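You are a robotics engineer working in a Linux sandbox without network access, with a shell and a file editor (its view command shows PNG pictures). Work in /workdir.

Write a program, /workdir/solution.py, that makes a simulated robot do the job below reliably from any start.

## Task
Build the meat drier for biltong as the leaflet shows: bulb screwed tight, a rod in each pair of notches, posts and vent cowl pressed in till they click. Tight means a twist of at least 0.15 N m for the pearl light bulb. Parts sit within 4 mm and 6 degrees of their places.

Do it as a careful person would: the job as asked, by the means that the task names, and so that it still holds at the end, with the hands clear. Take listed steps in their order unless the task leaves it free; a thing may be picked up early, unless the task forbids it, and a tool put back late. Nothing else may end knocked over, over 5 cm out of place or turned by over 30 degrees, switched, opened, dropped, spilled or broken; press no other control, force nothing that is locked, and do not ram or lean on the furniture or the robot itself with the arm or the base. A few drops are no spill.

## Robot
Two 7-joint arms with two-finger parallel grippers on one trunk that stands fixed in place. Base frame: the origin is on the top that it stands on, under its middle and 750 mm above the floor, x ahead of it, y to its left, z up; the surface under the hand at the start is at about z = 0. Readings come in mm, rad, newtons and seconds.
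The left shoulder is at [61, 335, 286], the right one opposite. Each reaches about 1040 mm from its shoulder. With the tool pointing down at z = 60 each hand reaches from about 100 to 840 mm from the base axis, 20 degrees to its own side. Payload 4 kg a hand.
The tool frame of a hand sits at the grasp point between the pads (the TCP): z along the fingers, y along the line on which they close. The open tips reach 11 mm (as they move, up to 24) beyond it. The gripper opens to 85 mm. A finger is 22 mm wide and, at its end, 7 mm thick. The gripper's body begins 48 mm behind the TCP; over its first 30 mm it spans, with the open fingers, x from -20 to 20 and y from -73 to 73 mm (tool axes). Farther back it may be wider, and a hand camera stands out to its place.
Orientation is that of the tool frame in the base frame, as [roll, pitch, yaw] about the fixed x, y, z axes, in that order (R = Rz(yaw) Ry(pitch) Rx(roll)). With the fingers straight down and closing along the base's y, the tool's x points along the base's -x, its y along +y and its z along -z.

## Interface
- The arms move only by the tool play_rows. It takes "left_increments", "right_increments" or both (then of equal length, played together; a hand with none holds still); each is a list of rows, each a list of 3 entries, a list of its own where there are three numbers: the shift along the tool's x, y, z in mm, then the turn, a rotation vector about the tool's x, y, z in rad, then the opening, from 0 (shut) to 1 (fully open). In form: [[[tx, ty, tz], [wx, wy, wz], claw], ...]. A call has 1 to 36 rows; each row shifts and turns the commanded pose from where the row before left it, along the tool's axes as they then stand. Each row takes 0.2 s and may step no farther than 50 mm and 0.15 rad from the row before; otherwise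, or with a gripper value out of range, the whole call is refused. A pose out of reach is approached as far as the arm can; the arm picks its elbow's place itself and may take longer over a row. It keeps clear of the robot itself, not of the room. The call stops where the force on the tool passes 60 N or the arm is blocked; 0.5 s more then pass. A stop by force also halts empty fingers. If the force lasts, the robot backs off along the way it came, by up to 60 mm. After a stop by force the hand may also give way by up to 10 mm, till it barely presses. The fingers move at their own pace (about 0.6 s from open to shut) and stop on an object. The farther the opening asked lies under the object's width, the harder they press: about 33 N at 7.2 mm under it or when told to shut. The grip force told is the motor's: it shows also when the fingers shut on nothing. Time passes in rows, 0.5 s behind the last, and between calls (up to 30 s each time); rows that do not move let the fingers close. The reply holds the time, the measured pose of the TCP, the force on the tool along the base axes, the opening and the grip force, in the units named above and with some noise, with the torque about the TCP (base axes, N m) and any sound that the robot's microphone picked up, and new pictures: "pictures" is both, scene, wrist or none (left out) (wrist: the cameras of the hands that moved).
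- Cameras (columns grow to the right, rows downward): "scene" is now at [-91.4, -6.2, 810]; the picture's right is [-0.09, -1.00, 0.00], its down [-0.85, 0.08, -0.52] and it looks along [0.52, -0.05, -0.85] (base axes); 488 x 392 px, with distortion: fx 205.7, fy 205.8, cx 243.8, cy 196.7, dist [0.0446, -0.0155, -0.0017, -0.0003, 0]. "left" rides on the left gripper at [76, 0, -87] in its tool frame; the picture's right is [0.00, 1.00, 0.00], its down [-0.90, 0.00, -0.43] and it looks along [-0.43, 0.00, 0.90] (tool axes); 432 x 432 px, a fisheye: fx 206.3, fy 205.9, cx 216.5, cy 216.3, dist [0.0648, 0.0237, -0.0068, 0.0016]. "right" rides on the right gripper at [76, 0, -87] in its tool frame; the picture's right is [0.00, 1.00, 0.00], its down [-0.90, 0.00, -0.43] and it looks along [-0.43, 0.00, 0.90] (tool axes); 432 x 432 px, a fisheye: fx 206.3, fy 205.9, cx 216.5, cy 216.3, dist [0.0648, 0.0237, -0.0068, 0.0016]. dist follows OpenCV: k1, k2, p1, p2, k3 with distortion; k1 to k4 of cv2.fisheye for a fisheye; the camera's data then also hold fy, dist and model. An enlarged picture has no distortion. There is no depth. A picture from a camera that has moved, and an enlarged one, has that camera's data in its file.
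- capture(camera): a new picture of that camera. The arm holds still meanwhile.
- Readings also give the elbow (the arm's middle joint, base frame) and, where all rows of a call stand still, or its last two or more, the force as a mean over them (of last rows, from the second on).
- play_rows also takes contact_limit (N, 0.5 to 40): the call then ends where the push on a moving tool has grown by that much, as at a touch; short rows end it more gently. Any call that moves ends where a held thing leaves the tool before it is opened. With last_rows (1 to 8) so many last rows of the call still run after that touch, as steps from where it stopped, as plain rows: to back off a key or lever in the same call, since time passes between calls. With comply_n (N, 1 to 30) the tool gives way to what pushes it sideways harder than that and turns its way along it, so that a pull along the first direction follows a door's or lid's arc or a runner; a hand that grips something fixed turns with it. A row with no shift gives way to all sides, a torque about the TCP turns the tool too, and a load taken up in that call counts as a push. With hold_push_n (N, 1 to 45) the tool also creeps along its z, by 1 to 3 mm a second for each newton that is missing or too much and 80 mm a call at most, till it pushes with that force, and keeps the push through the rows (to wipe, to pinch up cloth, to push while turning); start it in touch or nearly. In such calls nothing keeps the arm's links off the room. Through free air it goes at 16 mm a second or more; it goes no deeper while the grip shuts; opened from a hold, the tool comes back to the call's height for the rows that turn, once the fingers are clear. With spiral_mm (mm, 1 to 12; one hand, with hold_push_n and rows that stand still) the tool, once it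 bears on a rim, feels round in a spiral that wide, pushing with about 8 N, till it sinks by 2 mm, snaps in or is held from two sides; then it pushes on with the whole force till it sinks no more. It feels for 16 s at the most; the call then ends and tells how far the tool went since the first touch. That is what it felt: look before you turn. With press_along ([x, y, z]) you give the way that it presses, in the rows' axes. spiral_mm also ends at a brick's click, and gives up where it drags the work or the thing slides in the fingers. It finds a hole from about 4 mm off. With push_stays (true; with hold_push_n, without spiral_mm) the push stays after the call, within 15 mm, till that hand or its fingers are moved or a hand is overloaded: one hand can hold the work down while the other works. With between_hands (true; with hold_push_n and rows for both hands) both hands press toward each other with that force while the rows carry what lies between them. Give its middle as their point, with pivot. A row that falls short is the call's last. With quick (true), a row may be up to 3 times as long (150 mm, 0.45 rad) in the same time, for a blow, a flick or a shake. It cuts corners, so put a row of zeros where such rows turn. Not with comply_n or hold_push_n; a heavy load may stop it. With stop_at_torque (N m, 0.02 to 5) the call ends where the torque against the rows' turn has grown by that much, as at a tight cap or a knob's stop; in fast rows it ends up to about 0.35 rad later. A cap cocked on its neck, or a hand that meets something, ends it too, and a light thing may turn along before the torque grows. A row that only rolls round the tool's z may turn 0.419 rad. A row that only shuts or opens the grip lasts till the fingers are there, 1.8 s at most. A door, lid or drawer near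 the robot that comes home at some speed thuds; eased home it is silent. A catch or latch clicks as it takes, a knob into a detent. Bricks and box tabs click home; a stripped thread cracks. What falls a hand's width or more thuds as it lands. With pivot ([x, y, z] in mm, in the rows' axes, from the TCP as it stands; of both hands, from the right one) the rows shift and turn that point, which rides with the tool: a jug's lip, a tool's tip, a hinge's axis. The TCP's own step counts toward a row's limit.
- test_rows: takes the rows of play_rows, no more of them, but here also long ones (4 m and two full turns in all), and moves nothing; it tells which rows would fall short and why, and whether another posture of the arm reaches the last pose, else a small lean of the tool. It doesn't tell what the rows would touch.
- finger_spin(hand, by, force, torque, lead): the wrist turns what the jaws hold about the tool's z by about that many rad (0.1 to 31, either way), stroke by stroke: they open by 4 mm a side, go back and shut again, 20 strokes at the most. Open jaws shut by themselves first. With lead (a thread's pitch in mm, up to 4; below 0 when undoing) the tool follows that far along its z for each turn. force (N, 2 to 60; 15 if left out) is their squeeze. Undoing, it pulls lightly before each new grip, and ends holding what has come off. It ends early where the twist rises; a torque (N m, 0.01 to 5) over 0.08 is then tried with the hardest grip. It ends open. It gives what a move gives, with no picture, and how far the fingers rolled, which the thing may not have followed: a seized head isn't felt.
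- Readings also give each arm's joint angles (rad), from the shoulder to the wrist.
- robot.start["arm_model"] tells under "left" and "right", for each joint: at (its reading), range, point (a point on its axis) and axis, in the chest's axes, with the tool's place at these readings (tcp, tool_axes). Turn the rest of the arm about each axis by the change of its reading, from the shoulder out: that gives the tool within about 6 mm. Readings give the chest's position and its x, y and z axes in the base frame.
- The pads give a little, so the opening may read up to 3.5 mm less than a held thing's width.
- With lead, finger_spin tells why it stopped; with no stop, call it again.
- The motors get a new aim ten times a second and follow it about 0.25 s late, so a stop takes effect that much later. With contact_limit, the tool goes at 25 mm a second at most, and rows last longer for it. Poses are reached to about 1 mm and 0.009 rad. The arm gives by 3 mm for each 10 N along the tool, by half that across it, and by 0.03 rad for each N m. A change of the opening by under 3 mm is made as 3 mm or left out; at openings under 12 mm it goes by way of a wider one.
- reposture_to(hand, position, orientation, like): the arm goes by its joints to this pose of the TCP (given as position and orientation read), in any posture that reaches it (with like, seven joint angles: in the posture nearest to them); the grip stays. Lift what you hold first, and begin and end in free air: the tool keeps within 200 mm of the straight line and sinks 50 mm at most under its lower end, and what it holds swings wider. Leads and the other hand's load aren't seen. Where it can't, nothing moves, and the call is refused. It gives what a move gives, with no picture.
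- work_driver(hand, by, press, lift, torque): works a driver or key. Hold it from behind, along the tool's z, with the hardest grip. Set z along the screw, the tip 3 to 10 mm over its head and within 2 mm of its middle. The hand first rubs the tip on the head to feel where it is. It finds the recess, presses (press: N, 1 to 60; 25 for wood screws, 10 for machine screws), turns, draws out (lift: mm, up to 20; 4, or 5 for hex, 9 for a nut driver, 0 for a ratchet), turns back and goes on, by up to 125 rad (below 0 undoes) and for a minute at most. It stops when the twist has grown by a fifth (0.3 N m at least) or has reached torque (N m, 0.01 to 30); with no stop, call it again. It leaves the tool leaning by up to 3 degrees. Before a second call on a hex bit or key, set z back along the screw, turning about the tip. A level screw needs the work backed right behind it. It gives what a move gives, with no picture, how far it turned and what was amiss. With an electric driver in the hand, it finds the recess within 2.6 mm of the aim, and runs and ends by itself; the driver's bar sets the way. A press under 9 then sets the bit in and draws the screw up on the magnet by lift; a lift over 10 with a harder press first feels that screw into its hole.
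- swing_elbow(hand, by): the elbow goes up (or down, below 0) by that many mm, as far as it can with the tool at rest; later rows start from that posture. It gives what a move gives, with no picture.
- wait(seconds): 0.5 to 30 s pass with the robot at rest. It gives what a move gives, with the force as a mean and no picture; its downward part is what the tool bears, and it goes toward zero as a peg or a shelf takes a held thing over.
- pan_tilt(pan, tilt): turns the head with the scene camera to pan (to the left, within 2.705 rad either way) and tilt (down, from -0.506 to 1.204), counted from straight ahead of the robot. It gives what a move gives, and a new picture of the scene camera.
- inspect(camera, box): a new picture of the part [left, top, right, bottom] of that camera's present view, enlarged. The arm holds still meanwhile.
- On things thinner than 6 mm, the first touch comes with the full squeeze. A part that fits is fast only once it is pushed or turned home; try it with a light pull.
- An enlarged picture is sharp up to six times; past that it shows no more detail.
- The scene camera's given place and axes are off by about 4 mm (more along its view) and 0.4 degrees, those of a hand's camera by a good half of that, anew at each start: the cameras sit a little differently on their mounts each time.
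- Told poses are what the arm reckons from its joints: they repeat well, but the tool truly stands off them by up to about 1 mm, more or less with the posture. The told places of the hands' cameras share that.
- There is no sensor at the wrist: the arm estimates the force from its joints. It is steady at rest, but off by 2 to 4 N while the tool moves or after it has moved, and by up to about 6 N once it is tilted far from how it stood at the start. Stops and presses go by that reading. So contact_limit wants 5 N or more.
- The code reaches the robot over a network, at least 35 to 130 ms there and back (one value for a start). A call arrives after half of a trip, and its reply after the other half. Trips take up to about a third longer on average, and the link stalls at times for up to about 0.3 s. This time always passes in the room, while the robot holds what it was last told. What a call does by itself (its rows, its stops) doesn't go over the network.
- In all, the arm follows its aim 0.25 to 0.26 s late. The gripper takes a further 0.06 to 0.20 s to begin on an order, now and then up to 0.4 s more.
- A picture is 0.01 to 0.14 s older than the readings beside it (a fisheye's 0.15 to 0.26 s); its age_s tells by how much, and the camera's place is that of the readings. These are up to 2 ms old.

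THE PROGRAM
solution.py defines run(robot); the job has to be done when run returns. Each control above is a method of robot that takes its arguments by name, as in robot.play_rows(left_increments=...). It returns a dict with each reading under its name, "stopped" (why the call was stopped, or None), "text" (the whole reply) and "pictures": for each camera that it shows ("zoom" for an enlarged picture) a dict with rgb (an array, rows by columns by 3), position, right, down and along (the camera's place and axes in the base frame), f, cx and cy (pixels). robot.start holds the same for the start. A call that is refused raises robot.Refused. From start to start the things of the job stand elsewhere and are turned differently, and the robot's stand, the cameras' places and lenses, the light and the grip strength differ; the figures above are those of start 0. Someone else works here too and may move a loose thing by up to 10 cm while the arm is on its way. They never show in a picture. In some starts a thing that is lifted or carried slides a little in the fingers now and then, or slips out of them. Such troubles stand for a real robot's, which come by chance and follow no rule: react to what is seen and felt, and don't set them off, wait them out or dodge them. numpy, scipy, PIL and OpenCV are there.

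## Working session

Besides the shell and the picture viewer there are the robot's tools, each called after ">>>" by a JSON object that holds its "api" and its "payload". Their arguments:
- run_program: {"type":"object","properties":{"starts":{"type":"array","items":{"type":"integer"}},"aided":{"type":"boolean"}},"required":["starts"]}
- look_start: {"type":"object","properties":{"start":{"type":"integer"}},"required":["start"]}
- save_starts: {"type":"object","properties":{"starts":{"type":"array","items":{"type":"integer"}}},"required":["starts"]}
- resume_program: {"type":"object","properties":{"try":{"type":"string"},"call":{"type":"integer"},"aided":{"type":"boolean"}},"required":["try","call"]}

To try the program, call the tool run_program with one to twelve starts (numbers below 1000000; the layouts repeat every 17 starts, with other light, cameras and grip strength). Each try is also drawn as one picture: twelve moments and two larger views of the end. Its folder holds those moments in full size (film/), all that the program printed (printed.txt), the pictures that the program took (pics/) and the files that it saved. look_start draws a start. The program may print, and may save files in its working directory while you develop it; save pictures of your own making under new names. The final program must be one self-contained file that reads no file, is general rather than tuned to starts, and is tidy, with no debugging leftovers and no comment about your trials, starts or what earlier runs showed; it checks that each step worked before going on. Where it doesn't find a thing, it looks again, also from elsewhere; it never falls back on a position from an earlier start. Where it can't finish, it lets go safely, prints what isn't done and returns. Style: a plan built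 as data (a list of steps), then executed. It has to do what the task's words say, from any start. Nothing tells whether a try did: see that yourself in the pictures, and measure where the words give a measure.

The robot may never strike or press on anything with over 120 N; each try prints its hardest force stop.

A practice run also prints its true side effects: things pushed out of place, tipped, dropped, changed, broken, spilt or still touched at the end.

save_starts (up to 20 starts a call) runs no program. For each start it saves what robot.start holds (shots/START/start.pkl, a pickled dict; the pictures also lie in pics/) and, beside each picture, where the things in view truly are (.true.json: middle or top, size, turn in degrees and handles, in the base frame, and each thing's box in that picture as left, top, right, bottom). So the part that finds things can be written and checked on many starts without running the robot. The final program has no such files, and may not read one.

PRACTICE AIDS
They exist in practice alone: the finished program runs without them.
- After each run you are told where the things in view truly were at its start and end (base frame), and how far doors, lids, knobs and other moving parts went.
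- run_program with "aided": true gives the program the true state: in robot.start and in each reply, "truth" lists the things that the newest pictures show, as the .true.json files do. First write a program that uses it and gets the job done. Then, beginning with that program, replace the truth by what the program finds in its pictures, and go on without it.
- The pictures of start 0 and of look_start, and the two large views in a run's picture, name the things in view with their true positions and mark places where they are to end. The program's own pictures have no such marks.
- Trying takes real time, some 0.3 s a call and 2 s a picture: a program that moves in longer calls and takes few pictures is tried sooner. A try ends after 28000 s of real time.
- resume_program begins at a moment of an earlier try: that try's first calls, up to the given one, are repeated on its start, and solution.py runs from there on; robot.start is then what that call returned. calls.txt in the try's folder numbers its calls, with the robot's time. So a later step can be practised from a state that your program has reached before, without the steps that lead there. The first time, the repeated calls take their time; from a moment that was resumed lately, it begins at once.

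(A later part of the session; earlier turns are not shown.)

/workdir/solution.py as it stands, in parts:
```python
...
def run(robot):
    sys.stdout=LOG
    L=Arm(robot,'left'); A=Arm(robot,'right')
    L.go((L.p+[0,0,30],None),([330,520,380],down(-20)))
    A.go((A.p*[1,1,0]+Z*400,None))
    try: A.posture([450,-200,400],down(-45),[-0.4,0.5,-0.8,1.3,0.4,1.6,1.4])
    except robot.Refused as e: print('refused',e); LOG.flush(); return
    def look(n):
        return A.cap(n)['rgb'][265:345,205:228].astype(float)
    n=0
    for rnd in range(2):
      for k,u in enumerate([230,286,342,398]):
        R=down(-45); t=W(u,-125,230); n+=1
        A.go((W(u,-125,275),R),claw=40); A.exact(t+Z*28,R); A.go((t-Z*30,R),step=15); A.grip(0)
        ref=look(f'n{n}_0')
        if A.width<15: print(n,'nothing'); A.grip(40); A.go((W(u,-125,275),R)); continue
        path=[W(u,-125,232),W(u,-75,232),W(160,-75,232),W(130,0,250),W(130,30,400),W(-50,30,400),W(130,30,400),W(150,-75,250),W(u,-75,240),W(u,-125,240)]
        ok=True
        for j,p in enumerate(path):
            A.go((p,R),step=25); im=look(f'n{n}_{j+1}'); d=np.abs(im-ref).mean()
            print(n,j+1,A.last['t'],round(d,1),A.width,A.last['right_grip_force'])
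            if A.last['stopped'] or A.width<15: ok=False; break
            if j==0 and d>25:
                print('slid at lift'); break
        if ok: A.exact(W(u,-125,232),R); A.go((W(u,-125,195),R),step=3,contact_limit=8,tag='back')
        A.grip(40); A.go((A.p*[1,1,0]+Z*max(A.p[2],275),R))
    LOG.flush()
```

>>> {"api": "run_program", "payload": {"starts": [1,2,3,4,5,6], "aided": true}}

```text
start 1: the program crashed; ended at 21 s after 10 calls; force stops 0; side effects: ww drier post1 is still touched; picture: runs/011_start1/film.png
truly, at the start (base frame, mm): bulb guard middle [598.0, -371.0, 59.0], turned 135.0 degrees; end panel middle [285.0, 19.0, 111.0], turned 135.0 degrees; clear side pane middle [203.0, 101.0, 111.0], turned 135.0 degrees; end panel middle [246.0, 58.0, 111.0], turned 135.0 degrees; clear side pane middle [161.0, 143.0, 111.0], turned 135.0 degrees; hanging rod middle [527.0, -52.0, 28.0], turned 135.0 degrees; hanging rod middle [557.0, -22.0, 28.0], turned 135.0 degrees; hanging rod middle [587.0, 7.0, 28.0], turned 135.0 degrees; drier lid middle [752.0, -273.0, 29.0], turned -47.0 degrees; pearl light bulb middle [582.0, -287.0, 31.0], turned 22.0 degrees; corner post middle [410.0, 156.0, 121.0], turned 135.0 degrees; corner post middle [370.0, 195.0, 121.0], turned 135.0 degrees; corner post middle [331.0, 235.0, 121.0], turned 135.0 degrees; corner post middle [291.0, 274.0, 121.0], turned 135.0 degrees; vent cowl middle [668.0, -442.0, 28.0], turned 135.0 degrees; meat drier leaflet middle [430.0, -483.0, 133.0], turned 130.0 degrees
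truly, at the end (base frame, mm): bulb guard middle [598.0, -371.0, 59.0], turned 135.0 degrees; end panel middle [285.0, 19.0, 111.0], turned 135.0 degrees; clear side pane middle [203.0, 101.0, 111.0], turned 135.0 degrees; end panel middle [246.0, 58.0, 111.0], turned 135.0 degrees; clear side pane middle [161.0, 143.0, 111.0], turned 135.0 degrees; hanging rod middle [527.0, -52.0, 28.0], turned 135.0 degrees; hanging rod middle [557.0, -22.0, 28.0], turned 135.0 degrees; hanging rod middle [587.0, 7.0, 28.0], turned 135.0 degrees; drier lid middle [752.0, -273.0, 29.0], turned -47.0 degrees; pearl light bulb middle [582.0, -287.0, 31.0], turned 22.0 degrees; corner post middle [411.0, 156.0, 153.0], turned 135.0 degrees; corner post middle [370.0, 195.0, 121.0], turned 135.0 degrees; corner post middle [331.0, 235.0, 121.0], turned 135.0 degrees; corner post middle [291.0, 274.0, 121.0], turned 135.0 degrees; vent cowl middle [668.0, -442.0, 28.0], turned 135.0 degrees; drier board middle [484.0, -95.0, 18.0], turned 135.0 degrees
Traceback (most recent call last):
  File "solution.py", line 25, in run
    print(n,j+1,A.last['t'],round(d,1),A.width,A.last['right_grip_force'])
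                ~~~~~~^^^^^
KeyError: 't'

start 2: the program crashed; ended at 21 s after 10 calls; force stops 0; side effects: ww drier post1 is still touched; picture: runs/011_start2/film.png
truly, at the start (base frame, mm): bulb guard middle [598.0, -371.0, 59.0], turned 135.0 degrees; end panel middle [285.0, 19.0, 111.0], turned 135.0 degrees; clear side pane middle [203.0, 101.0, 111.0], turned 135.0 degrees; end panel middle [246.0, 58.0, 111.0], turned 135.0 degrees; clear side pane middle [161.0, 143.0, 111.0], turned 135.0 degrees; hanging rod middle [527.0, -52.0, 28.0], turned 135.0 degrees; hanging rod middle [557.0, -22.0, 28.0], turned 135.0 degrees; hanging rod middle [587.0, 7.0, 28.0], turned 135.0 degrees; drier lid middle [741.0, -201.0, 29.0], turned 122.0 degrees; pearl light bulb middle [541.0, -279.0, 32.0], turned -64.0 degrees; corner post middle [410.0, 156.0, 121.0], turned 135.0 degrees; corner post middle [370.0, 195.0, 121.0], turned 135.0 degrees; corner post middle [331.0, 235.0, 121.0], turned 135.0 degrees; corner post middle [291.0, 274.0, 121.0], turned 135.0 degrees; vent cowl middle [687.0, -403.0, 28.0], turned -109.0 degrees; meat drier leaflet middle [457.0, -479.0, 133.0], turned 132.0 degrees
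truly, at the end (base frame, mm): bulb guard middle [598.0, -371.0, 59.0], turned 135.0 degrees; end panel middle [285.0, 19.0, 111.0], turned 135.0 degrees; clear side pane middle [203.0, 101.0, 111.0], turned 135.0 degrees; end panel middle [246.0, 58.0, 111.0], turned 135.0 degrees; clear side pane middle [161.0, 143.0, 111.0], turned 135.0 degrees; hanging rod middle [527.0, -52.0, 28.0], turned 135.0 degrees; hanging rod middle [557.0, -22.0, 28.0], turned 135.0 degrees; hanging rod middle [587.0, 7.0, 28.0], turned 135.0 degrees; drier lid middle [741.0, -201.0, 29.0], turned 122.0 degrees; pearl light bulb middle [541.0, -279.0, 32.0], turned -64.0 degrees; corner post middle [411.0, 156.0, 152.0], turned 135.0 degrees; corner post middle [370.0, 195.0, 121.0], turned 135.0 degrees; corner post middle [331.0, 235.0, 121.0], turned 135.0 degrees; corner post middle [291.0, 274.0, 121.0], turned 135.0 degrees; vent cowl middle [687.0, -403.0, 28.0], turned -109.0 degrees; drier board middle [484.0, -95.0, 18.0], turned 135.0 degrees
Traceback (most recent call last):
  File "solution.py", line 25, in run
    print(n,j+1,A.last['t'],round(d,1),A.width,A.last['right_grip_force'])
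                ~~~~~~^^^^^
KeyError: 't'

start 3: the program crashed; ended at 17 s after 10 calls; force stops 0; side effects: ww drier post1 is still touched; picture: runs/011_start3/film.png
truly, at the start (base frame, mm): bulb guard middle [659.0, -379.0, 59.0], turned -135.0 degrees; end panel middle [285.0, 19.0, 111.0], turned 135.0 degrees; clear side pane middle [203.0, 101.0, 111.0], turned 135.0 degrees; end panel middle [246.0, 58.0, 111.0], turned 135.0 degrees; clear side pane middle [161.0, 143.0, 111.0], turned 135.0 degrees; hanging rod middle [527.0, -52.0, 28.0], turned 135.0 degrees; hanging rod middle [557.0, -23.0, 28.0], turned 135.0 degrees; hanging rod middle [587.0, 7.0, 28.0], turned 135.0 degrees; drier lid middle [780.0, -245.0, 29.0], turned -57.0 degrees; pearl light bulb middle [305.0, -260.0, 19.0], turned -146.0 degrees; corner post middle [410.0, 156.0, 121.0], turned 135.0 degrees; corner post middle [371.0, 195.0, 121.0], turned 135.0 degrees; corner post middle [331.0, 235.0, 121.0], turned 135.0 degrees; corner post middle [291.0, 274.0, 121.0], turned 135.0 degrees; vent cowl middle [698.0, -465.0, 28.0], turned 55.0 degrees; drier base middle [438.0, -141.0, 40.0], turned 135.0 degrees
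truly, at the end (base frame, mm): bulb guard middle [659.0, -379.0, 59.0], turned -135.0 degrees; end panel middle [285.0, 19.0, 111.0], turned 135.0 degrees; clear side pane middle [203.0, 101.0, 111.0], turned 135.0 degrees; end panel middle [246.0, 58.0, 111.0], turned 135.0 degrees; clear side pane middle [161.0, 143.0, 111.0], turned 135.0 degrees; hanging rod middle [527.0, -52.0, 28.0], turned 135.0 degrees; hanging rod middle [557.0, -23.0, 28.0], turned 135.0 degrees; hanging rod middle [587.0, 7.0, 28.0], turned 135.0 degrees; drier lid middle [780.0, -245.0, 29.0], turned -57.0 degrees; pearl light bulb middle [305.0, -260.0, 19.0], turned -146.0 degrees; corner post middle [410.0, 156.0, 154.0], turned 135.0 degrees; corner post middle [371.0, 195.0, 121.0], turned 135.0 degrees; corner post middle [331.0, 235.0, 121.0], turned 135.0 degrees; corner post middle [291.0, 274.0, 121.0], turned 135.0 degrees; vent cowl middle [698.0, -465.0, 28.0], turned 55.0 degrees; drier board middle [484.0, -95.0, 18.0], turned 135.0 degrees
Traceback (most recent call last):
  File "solution.py", line 25, in run
    print(n,j+1,A.last['t'],round(d,1),A.width,A.last['right_grip_force'])
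                ~~~~~~^^^^^
KeyError: 't'

start 4: the program crashed; ended at 29 s after 10 calls; force stops 0; side effects: ww drier post1 is still touched; picture: runs/011_start4/film.png
truly, at the start (base frame, mm): bulb guard middle [598.0, -371.0, 59.0], turned 135.0 degrees; end panel middle [285.0, 19.0, 111.0], turned 135.0 degrees; clear side pane middle [203.0, 101.0, 111.0], turned 135.0 degrees; end panel middle [246.0, 58.0, 111.0], turned 135.0 degrees; clear side pane middle [161.0, 143.0, 111.0], turned 135.0 degrees; hanging rod middle [527.0, -52.0, 28.0], turned 135.0 degrees; hanging rod middle [557.0, -22.0, 28.0], turned 135.0 degrees; hanging rod middle [587.0, 7.0, 28.0], turned 135.0 degrees; drier lid middle [760.0, -268.0, 29.0], turned 46.0 degrees; pearl light bulb middle [584.0, -267.0, 31.0], turned -110.0 degrees; corner post middle [410.0, 156.0, 121.0], turned 135.0 degrees; corner post middle [370.0, 195.0, 121.0], turned 135.0 degrees; corner post middle [331.0, 235.0, 121.0], turned 135.0 degrees; corner post middle [291.0, 274.0, 121.0], turned 135.0 degrees; vent cowl middle [737.0, -488.0, 22.0], turned -69.0 degrees; meat drier leaflet middle [439.0, -461.0, 133.0], turned 132.0 degrees
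truly, at the end (base frame, mm): bulb guard middle [598.0, -371.0, 59.0], turned 135.0 degrees; end panel middle [285.0, 19.0, 111.0], turned 135.0 degrees; clear side pane middle [203.0, 101.0, 111.0], turned 135.0 degrees; end panel middle [246.0, 58.0, 111.0], turned 135.0 degrees; clear side pane middle [161.0, 143.0, 111.0], turned 135.0 degrees; hanging rod middle [527.0, -52.0, 28.0], turned 135.0 degrees; hanging rod middle [557.0, -22.0, 28.0], turned 135.0 degrees; hanging rod middle [587.0, 7.0, 28.0], turned 135.0 degrees; drier lid middle [760.0, -268.0, 29.0], turned 46.0 degrees; pearl light bulb middle [584.0, -267.0, 31.0], turned -110.0 degrees; corner post middle [410.0, 157.0, 153.0], turned 135.0 degrees; corner post middle [370.0, 195.0, 121.0], turned 135.0 degrees; corner post middle [331.0, 235.0, 121.0], turned 135.0 degrees; corner post middle [291.0, 274.0, 121.0], turned 135.0 degrees; vent cowl middle [737.0, -488.0, 22.0], turned -69.0 degrees; drier board middle [484.0, -95.0, 18.0], turned 135.0 degrees
Traceback (most recent call last):
  File "solution.py", line 25, in run
    print(n,j+1,A.last['t'],round(d,1),A.width,A.last['right_grip_force'])
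                ~~~~~~^^^^^
KeyError: 't'

start 5: the program crashed; ended at 27 s after 10 calls; force stops 0; side effects: ww drier post1 is still touched; picture: runs/011_start5/film.png
truly, at the start (base frame, mm): bulb guard middle [608.0, -405.0, 59.0], turned 45.0 degrees; end panel middle [285.0, 19.0, 111.0], turned 135.0 degrees; clear side pane middle [203.0, 101.0, 111.0], turned 135.0 degrees; end panel middle [246.0, 58.0, 111.0], turned 135.0 degrees; clear side pane middle [161.0, 143.0, 111.0], turned 135.0 degrees; hanging rod middle [527.0, -52.0, 28.0], turned 135.0 degrees; hanging rod middle [557.0, -22.0, 28.0], turned 135.0 degrees; hanging rod middle [587.0, 7.0, 28.0], turned 135.0 degrees; drier lid middle [732.0, -272.0, 29.0], turned 135.0 degrees; pearl light bulb middle [569.0, -352.0, 31.0], turned -94.0 degrees; corner post middle [410.0, 156.0, 121.0], turned 135.0 degrees; corner post middle [370.0, 195.0, 121.0], turned 135.0 degrees; corner post middle [331.0, 235.0, 121.0], turned 135.0 degrees; corner post middle [291.0, 274.0, 121.0], turned 135.0 degrees; vent cowl middle [740.0, -483.0, 22.0], turned -52.0 degrees; rubber stamp middle [163.0, -870.0, 109.0], turned 45.0 degrees
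truly, at the end (base frame, mm): bulb guard middle [608.0, -405.0, 59.0], turned 45.0 degrees; end panel middle [285.0, 19.0, 111.0], turned 135.0 degrees; clear side pane middle [203.0, 101.0, 111.0], turned 135.0 degrees; end panel middle [246.0, 58.0, 111.0], turned 135.0 degrees; clear side pane middle [161.0, 143.0, 111.0], turned 135.0 degrees; hanging rod middle [527.0, -52.0, 28.0], turned 135.0 degrees; hanging rod middle [557.0, -22.0, 28.0], turned 135.0 degrees; hanging rod middle [587.0, 7.0, 28.0], turned 135.0 degrees; drier lid middle [732.0, -272.0, 29.0], turned 135.0 degrees; pearl light bulb middle [569.0, -352.0, 31.0], turned -94.0 degrees; corner post middle [410.0, 156.0, 153.0], turned 135.0 degrees; corner post middle [370.0, 195.0, 121.0], turned 135.0 degrees; corner post middle [331.0, 235.0, 121.0], turned 135.0 degrees; corner post middle [291.0, 274.0, 121.0], turned 135.0 degrees; vent cowl middle [740.0, -483.0, 22.0], turned -52.0 degrees; drier board middle [484.0, -95.0, 18.0], turned 135.0 degrees
Traceback (most recent call last):
  File "solution.py", line 25, in run
    print(n,j+1,A.last['t'],round(d,1),A.width,A.last['right_grip_force'])
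                ~~~~~~^^^^^
KeyError: 't'

start 6: the program crashed; ended at 17 s after 10 calls; force stops 0; side effects: ww drier post1 is still touched; picture: runs/011_start6/film.png
truly, at the start (base frame, mm): bulb guard middle [608.0, -393.0, 59.0], turned -54.0 degrees; end panel middle [285.0, 19.0, 111.0], turned 135.0 degrees; clear side pane middle [203.0, 101.0, 111.0], turned 135.0 degrees; end panel middle [246.0, 58.0, 111.0], turned 135.0 degrees; clear side pane middle [161.0, 143.0, 111.0], turned 135.0 degrees; hanging rod middle [527.0, -52.0, 28.0], turned 135.0 degrees; hanging rod middle [557.0, -22.0, 28.0], turned 135.0 degrees; hanging rod middle [587.0, 7.0, 28.0], turned 135.0 degrees; drier lid middle [732.0, -272.0, 29.0], turned 135.0 degrees; pearl light bulb middle [552.0, -276.0, 31.0], turned -62.0 degrees; corner post middle [410.0, 156.0, 121.0], turned 135.0 degrees; corner post middle [370.0, 195.0, 121.0], turned 135.0 degrees; corner post middle [331.0, 235.0, 121.0], turned 135.0 degrees; corner post middle [291.0, 274.0, 121.0], turned 135.0 degrees; vent cowl middle [702.0, -463.0, 28.0], turned 49.0 degrees; meat drier leaflet middle [433.0, -447.0, 133.0], turned 135.0 degrees
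truly, at the end (base frame, mm): bulb guard middle [608.0, -393.0, 59.0], turned -54.0 degrees; end panel middle [285.0, 19.0, 111.0], turned 135.0 degrees; clear side pane middle [203.0, 101.0, 111.0], turned 135.0 degrees; end panel middle [246.0, 58.0, 111.0], turned 135.0 degrees; clear side pane middle [161.0, 143.0, 111.0], turned 135.0 degrees; hanging rod middle [527.0, -52.0, 28.0], turned 135.0 degrees; hanging rod middle [557.0, -22.0, 28.0], turned 135.0 degrees; hanging rod middle [587.0, 7.0, 28.0], turned 135.0 degrees; drier lid middle [732.0, -272.0, 29.0], turned 135.0 degrees; pearl light bulb middle [552.0, -276.0, 31.0], turned -62.0 degrees; corner post middle [410.0, 155.0, 153.0], turned 135.0 degrees; corner post middle [370.0, 195.0, 121.0], turned 135.0 degrees; corner post middle [331.0, 235.0, 121.0], turned 135.0 degrees; corner post middle [291.0, 274.0, 121.0], turned 135.0 degrees; vent cowl middle [702.0, -463.0, 28.0], turned 49.0 degrees; drier board middle [484.0, -95.0, 18.0], turned 135.0 degrees
Traceback (most recent call last):
  File "solution.py", line 25, in run
    print(n,j+1,A.last['t'],round(d,1),A.width,A.last['right_grip_force'])
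                ~~~~~~^^^^^
KeyError: 't'
```

```bash
cd /workdir; sed -i "s/A.last\['t'\],round(d,1),A.width,A.last\['right_grip_force'\])/r['t'],round(d,1),A.width,r['right_grip_force'])/; s/A.go((p,R),step=25); im=/r=A.go((p,R),step=25); im=/; s/if A.last\['stopped'\] or A.width<15/if r['stopped'] or A.width<15/" solution.py; grep -n "r\['" solution.py
```

```text
25:            print(n,j+1,r['t'],round(d,1),A.width,r['right_grip_force'])
26:            if r['stopped'] or A.width<15: ok=False; break
```

>>> {"api": "run_program", "payload": {"starts": [1,2,3,4,5,6], "aided": true}}

```text
start 1: the program ran to its end; ended at 170 s after 168 calls; force stops 0; side effects: ww drier post3 on the floor; picture: runs/012_start1/film.png
truly, at the start (base frame, mm): bulb guard middle [598.0, -371.0, 59.0], turned 135.0 degrees; end panel middle [285.0, 19.0, 111.0], turned 135.0 degrees; clear side pane middle [203.0, 101.0, 111.0], turned 135.0 degrees; end panel middle [246.0, 58.0, 111.0], turned 135.0 degrees; clear side pane middle [161.0, 143.0, 111.0], turned 135.0 degrees; hanging rod middle [527.0, -52.0, 28.0], turned 135.0 degrees; hanging rod middle [557.0, -22.0, 28.0], turned 135.0 degrees; hanging rod middle [587.0, 7.0, 28.0], turned 135.0 degrees; drier lid middle [752.0, -273.0, 29.0], turned -47.0 degrees; pearl light bulb middle [582.0, -287.0, 31.0], turned 22.0 degrees; corner post middle [410.0, 156.0, 121.0], turned 135.0 degrees; corner post middle [370.0, 195.0, 121.0], turned 135.0 degrees; corner post middle [331.0, 235.0, 121.0], turned 135.0 degrees; corner post middle [291.0, 274.0, 121.0], turned 135.0 degrees; vent cowl middle [668.0, -442.0, 28.0], turned 135.0 degrees; meat drier leaflet middle [430.0, -483.0,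 133.0], turned 130.0 degrees
truly, at the end (base frame, mm): bulb guard middle [598.0, -371.0, 59.0], turned 135.0 degrees; end panel middle [285.0, 19.0, 111.0], turned 135.0 degrees; clear side pane middle [203.0, 101.0, 111.0], turned 135.0 degrees; end panel middle [246.0, 58.0, 111.0], turned 135.0 degrees; clear side pane middle [161.0, 143.0, 111.0], turned 135.0 degrees; hanging rod middle [527.0, -52.0, 28.0], turned 135.0 degrees; hanging rod middle [557.0, -22.0, 28.0], turned 135.0 degrees; hanging rod middle [587.0, 7.0, 28.0], turned 135.0 degrees; drier lid middle [752.0, -273.0, 29.0], turned -47.0 degrees; pearl light bulb middle [598.0, -311.0, 31.0], turned 105.0 degrees; corner post middle [411.0, 156.0, 121.0], turned 135.0 degrees; corner post middle [352.0, 217.0, 121.0], turned 135.0 degrees; corner post middle [513.0, 427.0, -740.0], turned 135.0 degrees; corner post middle [591.0, -234.0, 40.0], turned -45.0 degrees; vent cowl middle [668.0, -442.0, 28.0], turned 135.0 degrees

start 2: the program ran to its end; ended at 193 s after 165 calls; force stops 0; side effects: none; picture: runs/012_start2/film.png
truly, at the start (base frame, mm): bulb guard middle [598.0, -371.0, 59.0], turned 135.0 degrees; end panel middle [285.0, 19.0, 111.0], turned 135.0 degrees; clear side pane middle [203.0, 101.0, 111.0], turned 135.0 degrees; end panel middle [246.0, 58.0, 111.0], turned 135.0 degrees; clear side pane middle [161.0, 143.0, 111.0], turned 135.0 degrees; hanging rod middle [527.0, -52.0, 28.0], turned 135.0 degrees; hanging rod middle [557.0, -22.0, 28.0], turned 135.0 degrees; hanging rod middle [587.0, 7.0, 28.0], turned 135.0 degrees; drier lid middle [741.0, -201.0, 29.0], turned 122.0 degrees; pearl light bulb middle [541.0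, -279.0, 32.0], turned -64.0 degrees; corner post middle [410.0, 156.0, 121.0], turned 135.0 degrees; corner post middle [370.0, 195.0, 121.0], turned 135.0 degrees; corner post middle [331.0, 235.0, 121.0], turned 135.0 degrees; corner post middle [291.0, 274.0, 121.0], turned 135.0 degrees; vent cowl middle [687.0, -403.0, 28.0], turned -109.0 degrees; meat drier leaflet middle [457.0, -479.0, 133.0], turned 132.0 degrees
truly, at the end (base frame, mm): bulb guard middle [598.0, -371.0, 59.0], turned 135.0 degrees; end panel middle [285.0, 19.0, 111.0], turned 135.0 degrees; clear side pane middle [203.0, 101.0, 111.0], turned 135.0 degrees; end panel middle [246.0, 58.0, 111.0], turned 135.0 degrees; clear side pane middle [161.0, 143.0, 111.0], turned 135.0 degrees; hanging rod middle [527.0, -52.0, 28.0], turned 135.0 degrees; hanging rod middle [557.0, -22.0, 28.0], turned 135.0 degrees; hanging rod middle [587.0, 7.0, 28.0], turned 135.0 degrees; drier lid middle [741.0, -201.0, 29.0], turned 122.0 degrees; pearl light bulb middle [541.0, -279.0, 32.0], turned -64.0 degrees; corner post middle [411.0, 156.0, 121.0], turned 135.0 degrees; corner post middle [371.0, 195.0, 121.0], turned 135.0 degrees; corner post middle [331.0, 236.0, 121.0], turned 135.0 degrees; corner post middle [291.0, 276.0, 121.0], turned 135.0 degrees; vent cowl middle [687.0, -403.0, 28.0], turned -109.0 degrees

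start 3: the program ran to its end; ended at 187 s after 182 calls; force stops 0; side effects: ww drier post3 on the floor; picture: runs/012_start3/film.png
truly, at the start (base frame, mm): bulb guard middle [659.0, -379.0, 59.0], turned -135.0 degrees; end panel middle [285.0, 19.0, 111.0], turned 135.0 degrees; clear side pane middle [203.0, 101.0, 111.0], turned 135.0 degrees; end panel middle [246.0, 58.0, 111.0], turned 135.0 degrees; clear side pane middle [161.0, 143.0, 111.0], turned 135.0 degrees; hanging rod middle [527.0, -52.0, 28.0], turned 135.0 degrees; hanging rod middle [557.0, -23.0, 28.0], turned 135.0 degrees; hanging rod middle [587.0, 7.0, 28.0], turned 135.0 degrees; drier lid middle [780.0, -245.0, 29.0], turned -57.0 degrees; pearl light bulb middle [305.0, -260.0, 19.0], turned -146.0 degrees; corner post middle [410.0, 156.0, 121.0], turned 135.0 degrees; corner post middle [371.0, 195.0, 121.0], turned 135.0 degrees; corner post middle [331.0, 235.0, 121.0], turned 135.0 degrees; corner post middle [291.0, 274.0, 121.0], turned 135.0 degrees; vent cowl middle [698.0, -465.0, 28.0], turned 55.0 degrees; drier base middle [438.0, -141.0, 40.0], turned 135.0 degrees
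truly, at the end (base frame, mm): bulb guard middle [659.0, -379.0, 59.0], turned -135.0 degrees; end panel middle [285.0, 19.0, 111.0], turned 135.0 degrees; clear side pane middle [203.0, 101.0, 111.0], turned 135.0 degrees; end panel middle [246.0, 58.0, 111.0], turned 135.0 degrees; clear side pane middle [161.0, 143.0, 111.0], turned 135.0 degrees; hanging rod middle [527.0, -52.0, 28.0], turned 135.0 degrees; hanging rod middle [557.0, -23.0, 28.0], turned 135.0 degrees; hanging rod middle [587.0, 7.0, 28.0], turned 135.0 degrees; drier lid middle [780.0, -245.0, 29.0], turned -57.0 degrees; pearl light bulb middle [305.0, -260.0, 19.0], turned -146.0 degrees; corner post middle [410.0, 156.0, 121.0], turned 135.0 degrees; corner post middle [382.0, 184.0, 121.0], turned 135.0 degrees; corner post middle [473.0, 632.0, -740.0], turned 8.0 degrees; corner post middle [317.0, 249.0, 90.0], turned 135.0 degrees; vent cowl middle [698.0, -465.0, 28.0], turned 55.0 degrees

start 4: the program ran to its end; ended at 229 s after 201 calls; force stops 0; side effects: none; picture: runs/012_start4/film.png
truly, at the start (base frame, mm): bulb guard middle [598.0, -371.0, 59.0], turned 135.0 degrees; end panel middle [285.0, 19.0, 111.0], turned 135.0 degrees; clear side pane middle [203.0, 101.0, 111.0], turned 135.0 degrees; end panel middle [246.0, 58.0, 111.0], turned 135.0 degrees; clear side pane middle [161.0, 143.0, 111.0], turned 135.0 degrees; hanging rod middle [527.0, -52.0, 28.0], turned 135.0 degrees; hanging rod middle [557.0, -22.0, 28.0], turned 135.0 degrees; hanging rod middle [587.0, 7.0, 28.0], turned 135.0 degrees; drier lid middle [760.0, -268.0, 29.0], turned 46.0 degrees; pearl light bulb middle [584.0, -267.0, 31.0], turned -110.0 degrees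; corner post middle [410.0, 156.0, 121.0], turned 135.0 degrees; corner post middle [370.0, 195.0, 121.0], turned 135.0 degrees; corner post middle [331.0, 235.0, 121.0], turned 135.0 degrees; corner post middle [291.0, 274.0, 121.0], turned 135.0 degrees; vent cowl middle [737.0, -488.0, 22.0], turned -69.0 degrees; meat drier leaflet middle [439.0, -461.0, 133.0], turned 132.0 degrees
truly, at the end (base frame, mm): bulb guard middle [598.0, -371.0, 59.0], turned 135.0 degrees; end panel middle [285.0, 19.0, 111.0], turned 135.0 degrees; clear side pane middle [203.0, 101.0, 111.0], turned 135.0 degrees; end panel middle [246.0, 58.0, 111.0], turned 135.0 degrees; clear side pane middle [161.0, 143.0, 111.0], turned 135.0 degrees; hanging rod middle [527.0, -52.0, 28.0], turned 135.0 degrees; hanging rod middle [557.0, -22.0, 28.0], turned 135.0 degrees; hanging rod middle [587.0, 7.0, 28.0], turned 135.0 degrees; drier lid middle [760.0, -268.0, 29.0], turned 46.0 degrees; pearl light bulb middle [584.0, -267.0, 31.0], turned -110.0 degrees; corner post middle [410.0, 156.0, 121.0], turned 135.0 degrees; corner post middle [371.0, 196.0, 121.0], turned 135.0 degrees; corner post middle [331.0, 236.0, 121.0], turned 135.0 degrees; corner post middle [292.0, 275.0, 121.0], turned 135.0 degrees; vent cowl middle [737.0, -488.0, 22.0], turned -69.0 degrees

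start 5: the program ran to its end; ended at 244 s after 218 calls; force stops 0; side effects: none; picture: runs/012_start5/film.png
truly, at the start (base frame, mm): bulb guard middle [608.0, -405.0, 59.0], turned 45.0 degrees; end panel middle [285.0, 19.0, 111.0], turned 135.0 degrees; clear side pane middle [203.0, 101.0, 111.0], turned 135.0 degrees; end panel middle [246.0, 58.0, 111.0], turned 135.0 degrees; clear side pane middle [161.0, 143.0, 111.0], turned 135.0 degrees; hanging rod middle [527.0, -52.0, 28.0], turned 135.0 degrees; hanging rod middle [557.0, -22.0, 28.0], turned 135.0 degrees; hanging rod middle [587.0, 7.0, 28.0], turned 135.0 degrees; drier lid middle [732.0, -272.0, 29.0], turned 135.0 degrees; pearl light bulb middle [569.0, -352.0, 31.0], turned -94.0 degrees; corner post middle [410.0, 156.0, 121.0], turned 135.0 degrees; corner post middle [370.0, 195.0, 121.0], turned 135.0 degrees; corner post middle [331.0, 235.0, 121.0], turned 135.0 degrees; corner post middle [291.0, 274.0, 121.0], turned 135.0 degrees; vent cowl middle [740.0, -483.0, 22.0], turned -52.0 degrees; rubber stamp middle [163.0, -870.0, 109.0], turned 45.0 degrees
truly, at the end (base frame, mm): bulb guard middle [608.0, -405.0, 59.0], turned 45.0 degrees; end panel middle [285.0, 19.0, 111.0], turned 135.0 degrees; clear side pane middle [203.0, 101.0, 111.0], turned 135.0 degrees; end panel middle [246.0, 58.0, 111.0], turned 135.0 degrees; clear side pane middle [161.0, 143.0, 111.0], turned 135.0 degrees; hanging rod middle [527.0, -52.0, 28.0], turned 135.0 degrees; hanging rod middle [557.0, -22.0, 28.0], turned 135.0 degrees; hanging rod middle [587.0, 7.0, 28.0], turned 135.0 degrees; drier lid middle [732.0, -272.0, 29.0], turned 135.0 degrees;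 pearl light bulb middle [569.0, -352.0, 31.0], turned -94.0 degrees; corner post middle [411.0, 155.0, 121.0], turned 135.0 degrees; corner post middle [370.0, 196.0, 121.0], turned 135.0 degrees; corner post middle [330.0, 235.0, 121.0], turned 135.0 degrees; corner post middle [290.0, 275.0, 121.0], turned 135.0 degrees; vent cowl middle [740.0, -483.0, 22.0], turned -52.0 degrees

start 6: the program ran to its end; ended at 209 s after 202 calls; force stops 0; side effects: none; picture: runs/012_start6/film.png
truly, at the start (base frame, mm): bulb guard middle [608.0, -393.0, 59.0], turned -54.0 degrees; end panel middle [285.0, 19.0, 111.0], turned 135.0 degrees; clear side pane middle [203.0, 101.0, 111.0], turned 135.0 degrees; end panel middle [246.0, 58.0, 111.0], turned 135.0 degrees; clear side pane middle [161.0, 143.0, 111.0], turned 135.0 degrees; hanging rod middle [527.0, -52.0, 28.0], turned 135.0 degrees; hanging rod middle [557.0, -22.0, 28.0], turned 135.0 degrees; hanging rod middle [587.0, 7.0, 28.0], turned 135.0 degrees; drier lid middle [732.0, -272.0, 29.0], turned 135.0 degrees; pearl light bulb middle [552.0, -276.0, 31.0], turned -62.0 degrees; corner post middle [410.0, 156.0, 121.0], turned 135.0 degrees; corner post middle [370.0, 195.0, 121.0], turned 135.0 degrees; corner post middle [331.0, 235.0, 121.0], turned 135.0 degrees; corner post middle [291.0, 274.0, 121.0], turned 135.0 degrees; vent cowl middle [702.0, -463.0, 28.0], turned 49.0 degrees; meat drier leaflet middle [433.0, -447.0, 133.0], turned 135.0 degrees
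truly, at the end (base frame, mm): bulb guard middle [608.0, -393.0, 59.0], turned -54.0 degrees; end panel middle [285.0, 19.0, 111.0], turned 135.0 degrees; clear side pane middle [203.0, 101.0, 111.0], turned 135.0 degrees; end panel middle [246.0, 58.0, 111.0], turned 135.0 degrees; clear side pane middle [161.0, 143.0, 111.0], turned 135.0 degrees; hanging rod middle [527.0, -52.0, 28.0], turned 135.0 degrees; hanging rod middle [557.0, -22.0, 28.0], turned 135.0 degrees; hanging rod middle [587.0, 7.0, 28.0], turned 135.0 degrees; drier lid middle [732.0, -272.0, 29.0], turned 135.0 degrees; pearl light bulb middle [552.0, -276.0, 31.0], turned -62.0 degrees; corner post middle [410.0, 155.0, 121.0], turned 135.0 degrees; corner post middle [370.0, 195.0, 121.0], turned 135.0 degrees; corner post middle [330.0, 236.0, 121.0], turned 135.0 degrees; corner post middle [291.0, 275.0, 121.0], turned 135.0 degrees; vent cowl middle [702.0, -463.0, 28.0], turned 49.0 degrees
```

```bash
cd /workdir; for s in 1 2 3 4 5 6; do echo == $s; python3 - <<E
import re
from collections import defaultdict
d=defaultdict(list)
for l in open('runs/012_start$s/log.txt'):
    w=l.split()
    if w and w[0].isdigit() and len(w)==6: d[w[0]].append(f'{float(w[3]):.0f}'+('' if abs(float(w[4])-20)<.3 and float(w[5])>15 else f'[w{w[4]},g{w[5]}]'))
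    elif w and w[0]=='back': d[list(d)[-1]].append('z='+re.search(r'([\d.]+) *\] F',l).group(1))
    elif 'left the' in l or 'nothing' in l or 'slid' in l: print(l[:120].strip())
for k,v in d.items(): print(k,' '.join(v))
E
done
```

```text
== 1
slid at lift
None err=174.6 t=97.5 uvz=[-44.6  30.6 398.8] F=[ 1.5 -2.3 -1.4] M=[0.32 0.09 0.05] w=0.0 g=36.3 stopped in row 1 (right
7 nothing
8 nothing
1 10 13 16 18 25 28 27 14 16 22 z=199.9
2 28 z=200.5
3 10 66 78 74 83 89 80 74 67 58[w20.9,g44.6] z=231.6
4 7 6 25 27 16 53[w17.7,g2.3] 51[w0.0,g36.3]
5 16 16 15 21 21 25 29 17 15 17 z=200.5
6 19 15 69 70 83 74 83 65 58 45[w21.2,g44.7] z=233.6
== 2
slid at lift
slid at lift
slid at lift
slid at lift
1 20 19 24 21 16 25 20 22 20 21 z=200.2
2 33 z=199.5
3 24 13 36 30 21 27 25 32 21 21 z=197.2
4 25 z=199.3
5 17 22 24 21 19 38 33 34 41 42 z=201.2
6 29 z=199.7
7 31 z=200.
8 20 13 41 34 27 26 32 38 35 25 z=200.6
== 3
slid at lift
slid at lift
slid at lift
None err=0.9 t=156.9 uvz=[ 342.3 -124.2  240.4] F=[-2.8  0.3  1.6] M=[-0.01 -0.52  0.03] w=0.0 g=30.8 stopped in row 2 (
1 15 16 22 18 25 29 25 23 13 14 z=199.9
2 27 z=199.8
3 23 16 29 26 22 28 18 32 14 14 z=200.1
4 26 z=199.7
5 13 15 20 17 24 29 26 17 14 12 z=200.1
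6 30 z=200.4
7 24 15 64 71 68 71 64 78 57 58[w0.0,g30.8]
8 5 69 74 74 67 77 73 73 70 58 z=232.2
== 4
slid at lift
slid at lift
1 13 13 17 28 25 26 28 17 13 11 z=199.8
2 26 z=200.3
3 19 12 25 40 17 27 17 29 13 10 z=199.6
4 27 z=199.7
5 14 16 17 25 31 24 31 20 12 17 z=199.4
6 24 14 22 36 18 24 18 24 16 15 z=198.9
7 17 14 28 44 20 28 21 29 22 12 z=199.3
8 19 15 32 36 15 23 14 29 14 11 z=199.3
== 5
slid at lift
1 13 16 17 22 26 23 24 21 22 12 z=199.8
2 22 14 32 36 20 24 16 30 18 16 z=199.8
3 22 16 32 38 20 22 15 28 12 9 z=199.9
4 19 11 34 37 18 24 22 32 16 13 z=200.1
5 10 12 19 21 20 24 19 15 12 12 z=199.8
6 31 z=199.5
7 18 14 34 39 17 26 16 30 11 9 z=199.7
8 20 13 37 39 19 26 17 35 13 11 z=200.
== 6
slid at lift
slid at lift
1 10 13 19 24 23 27 22 17 14 12 z=200.1
2 31 z=200.3
3 22 13 34 36 20 25 18 28 14 11 z=199.7
4 20 15 34 34 16 22 16 30 16 15 z=199.6
5 10 11 16 25 26 26 28 16 16 12 z=199.8
6 34 z=200.
7 19 12 33 38 20 27 20 32 13 10 z=199.6
8 24 15 35 33 15 27 20 33 13 11 z=199.5
```

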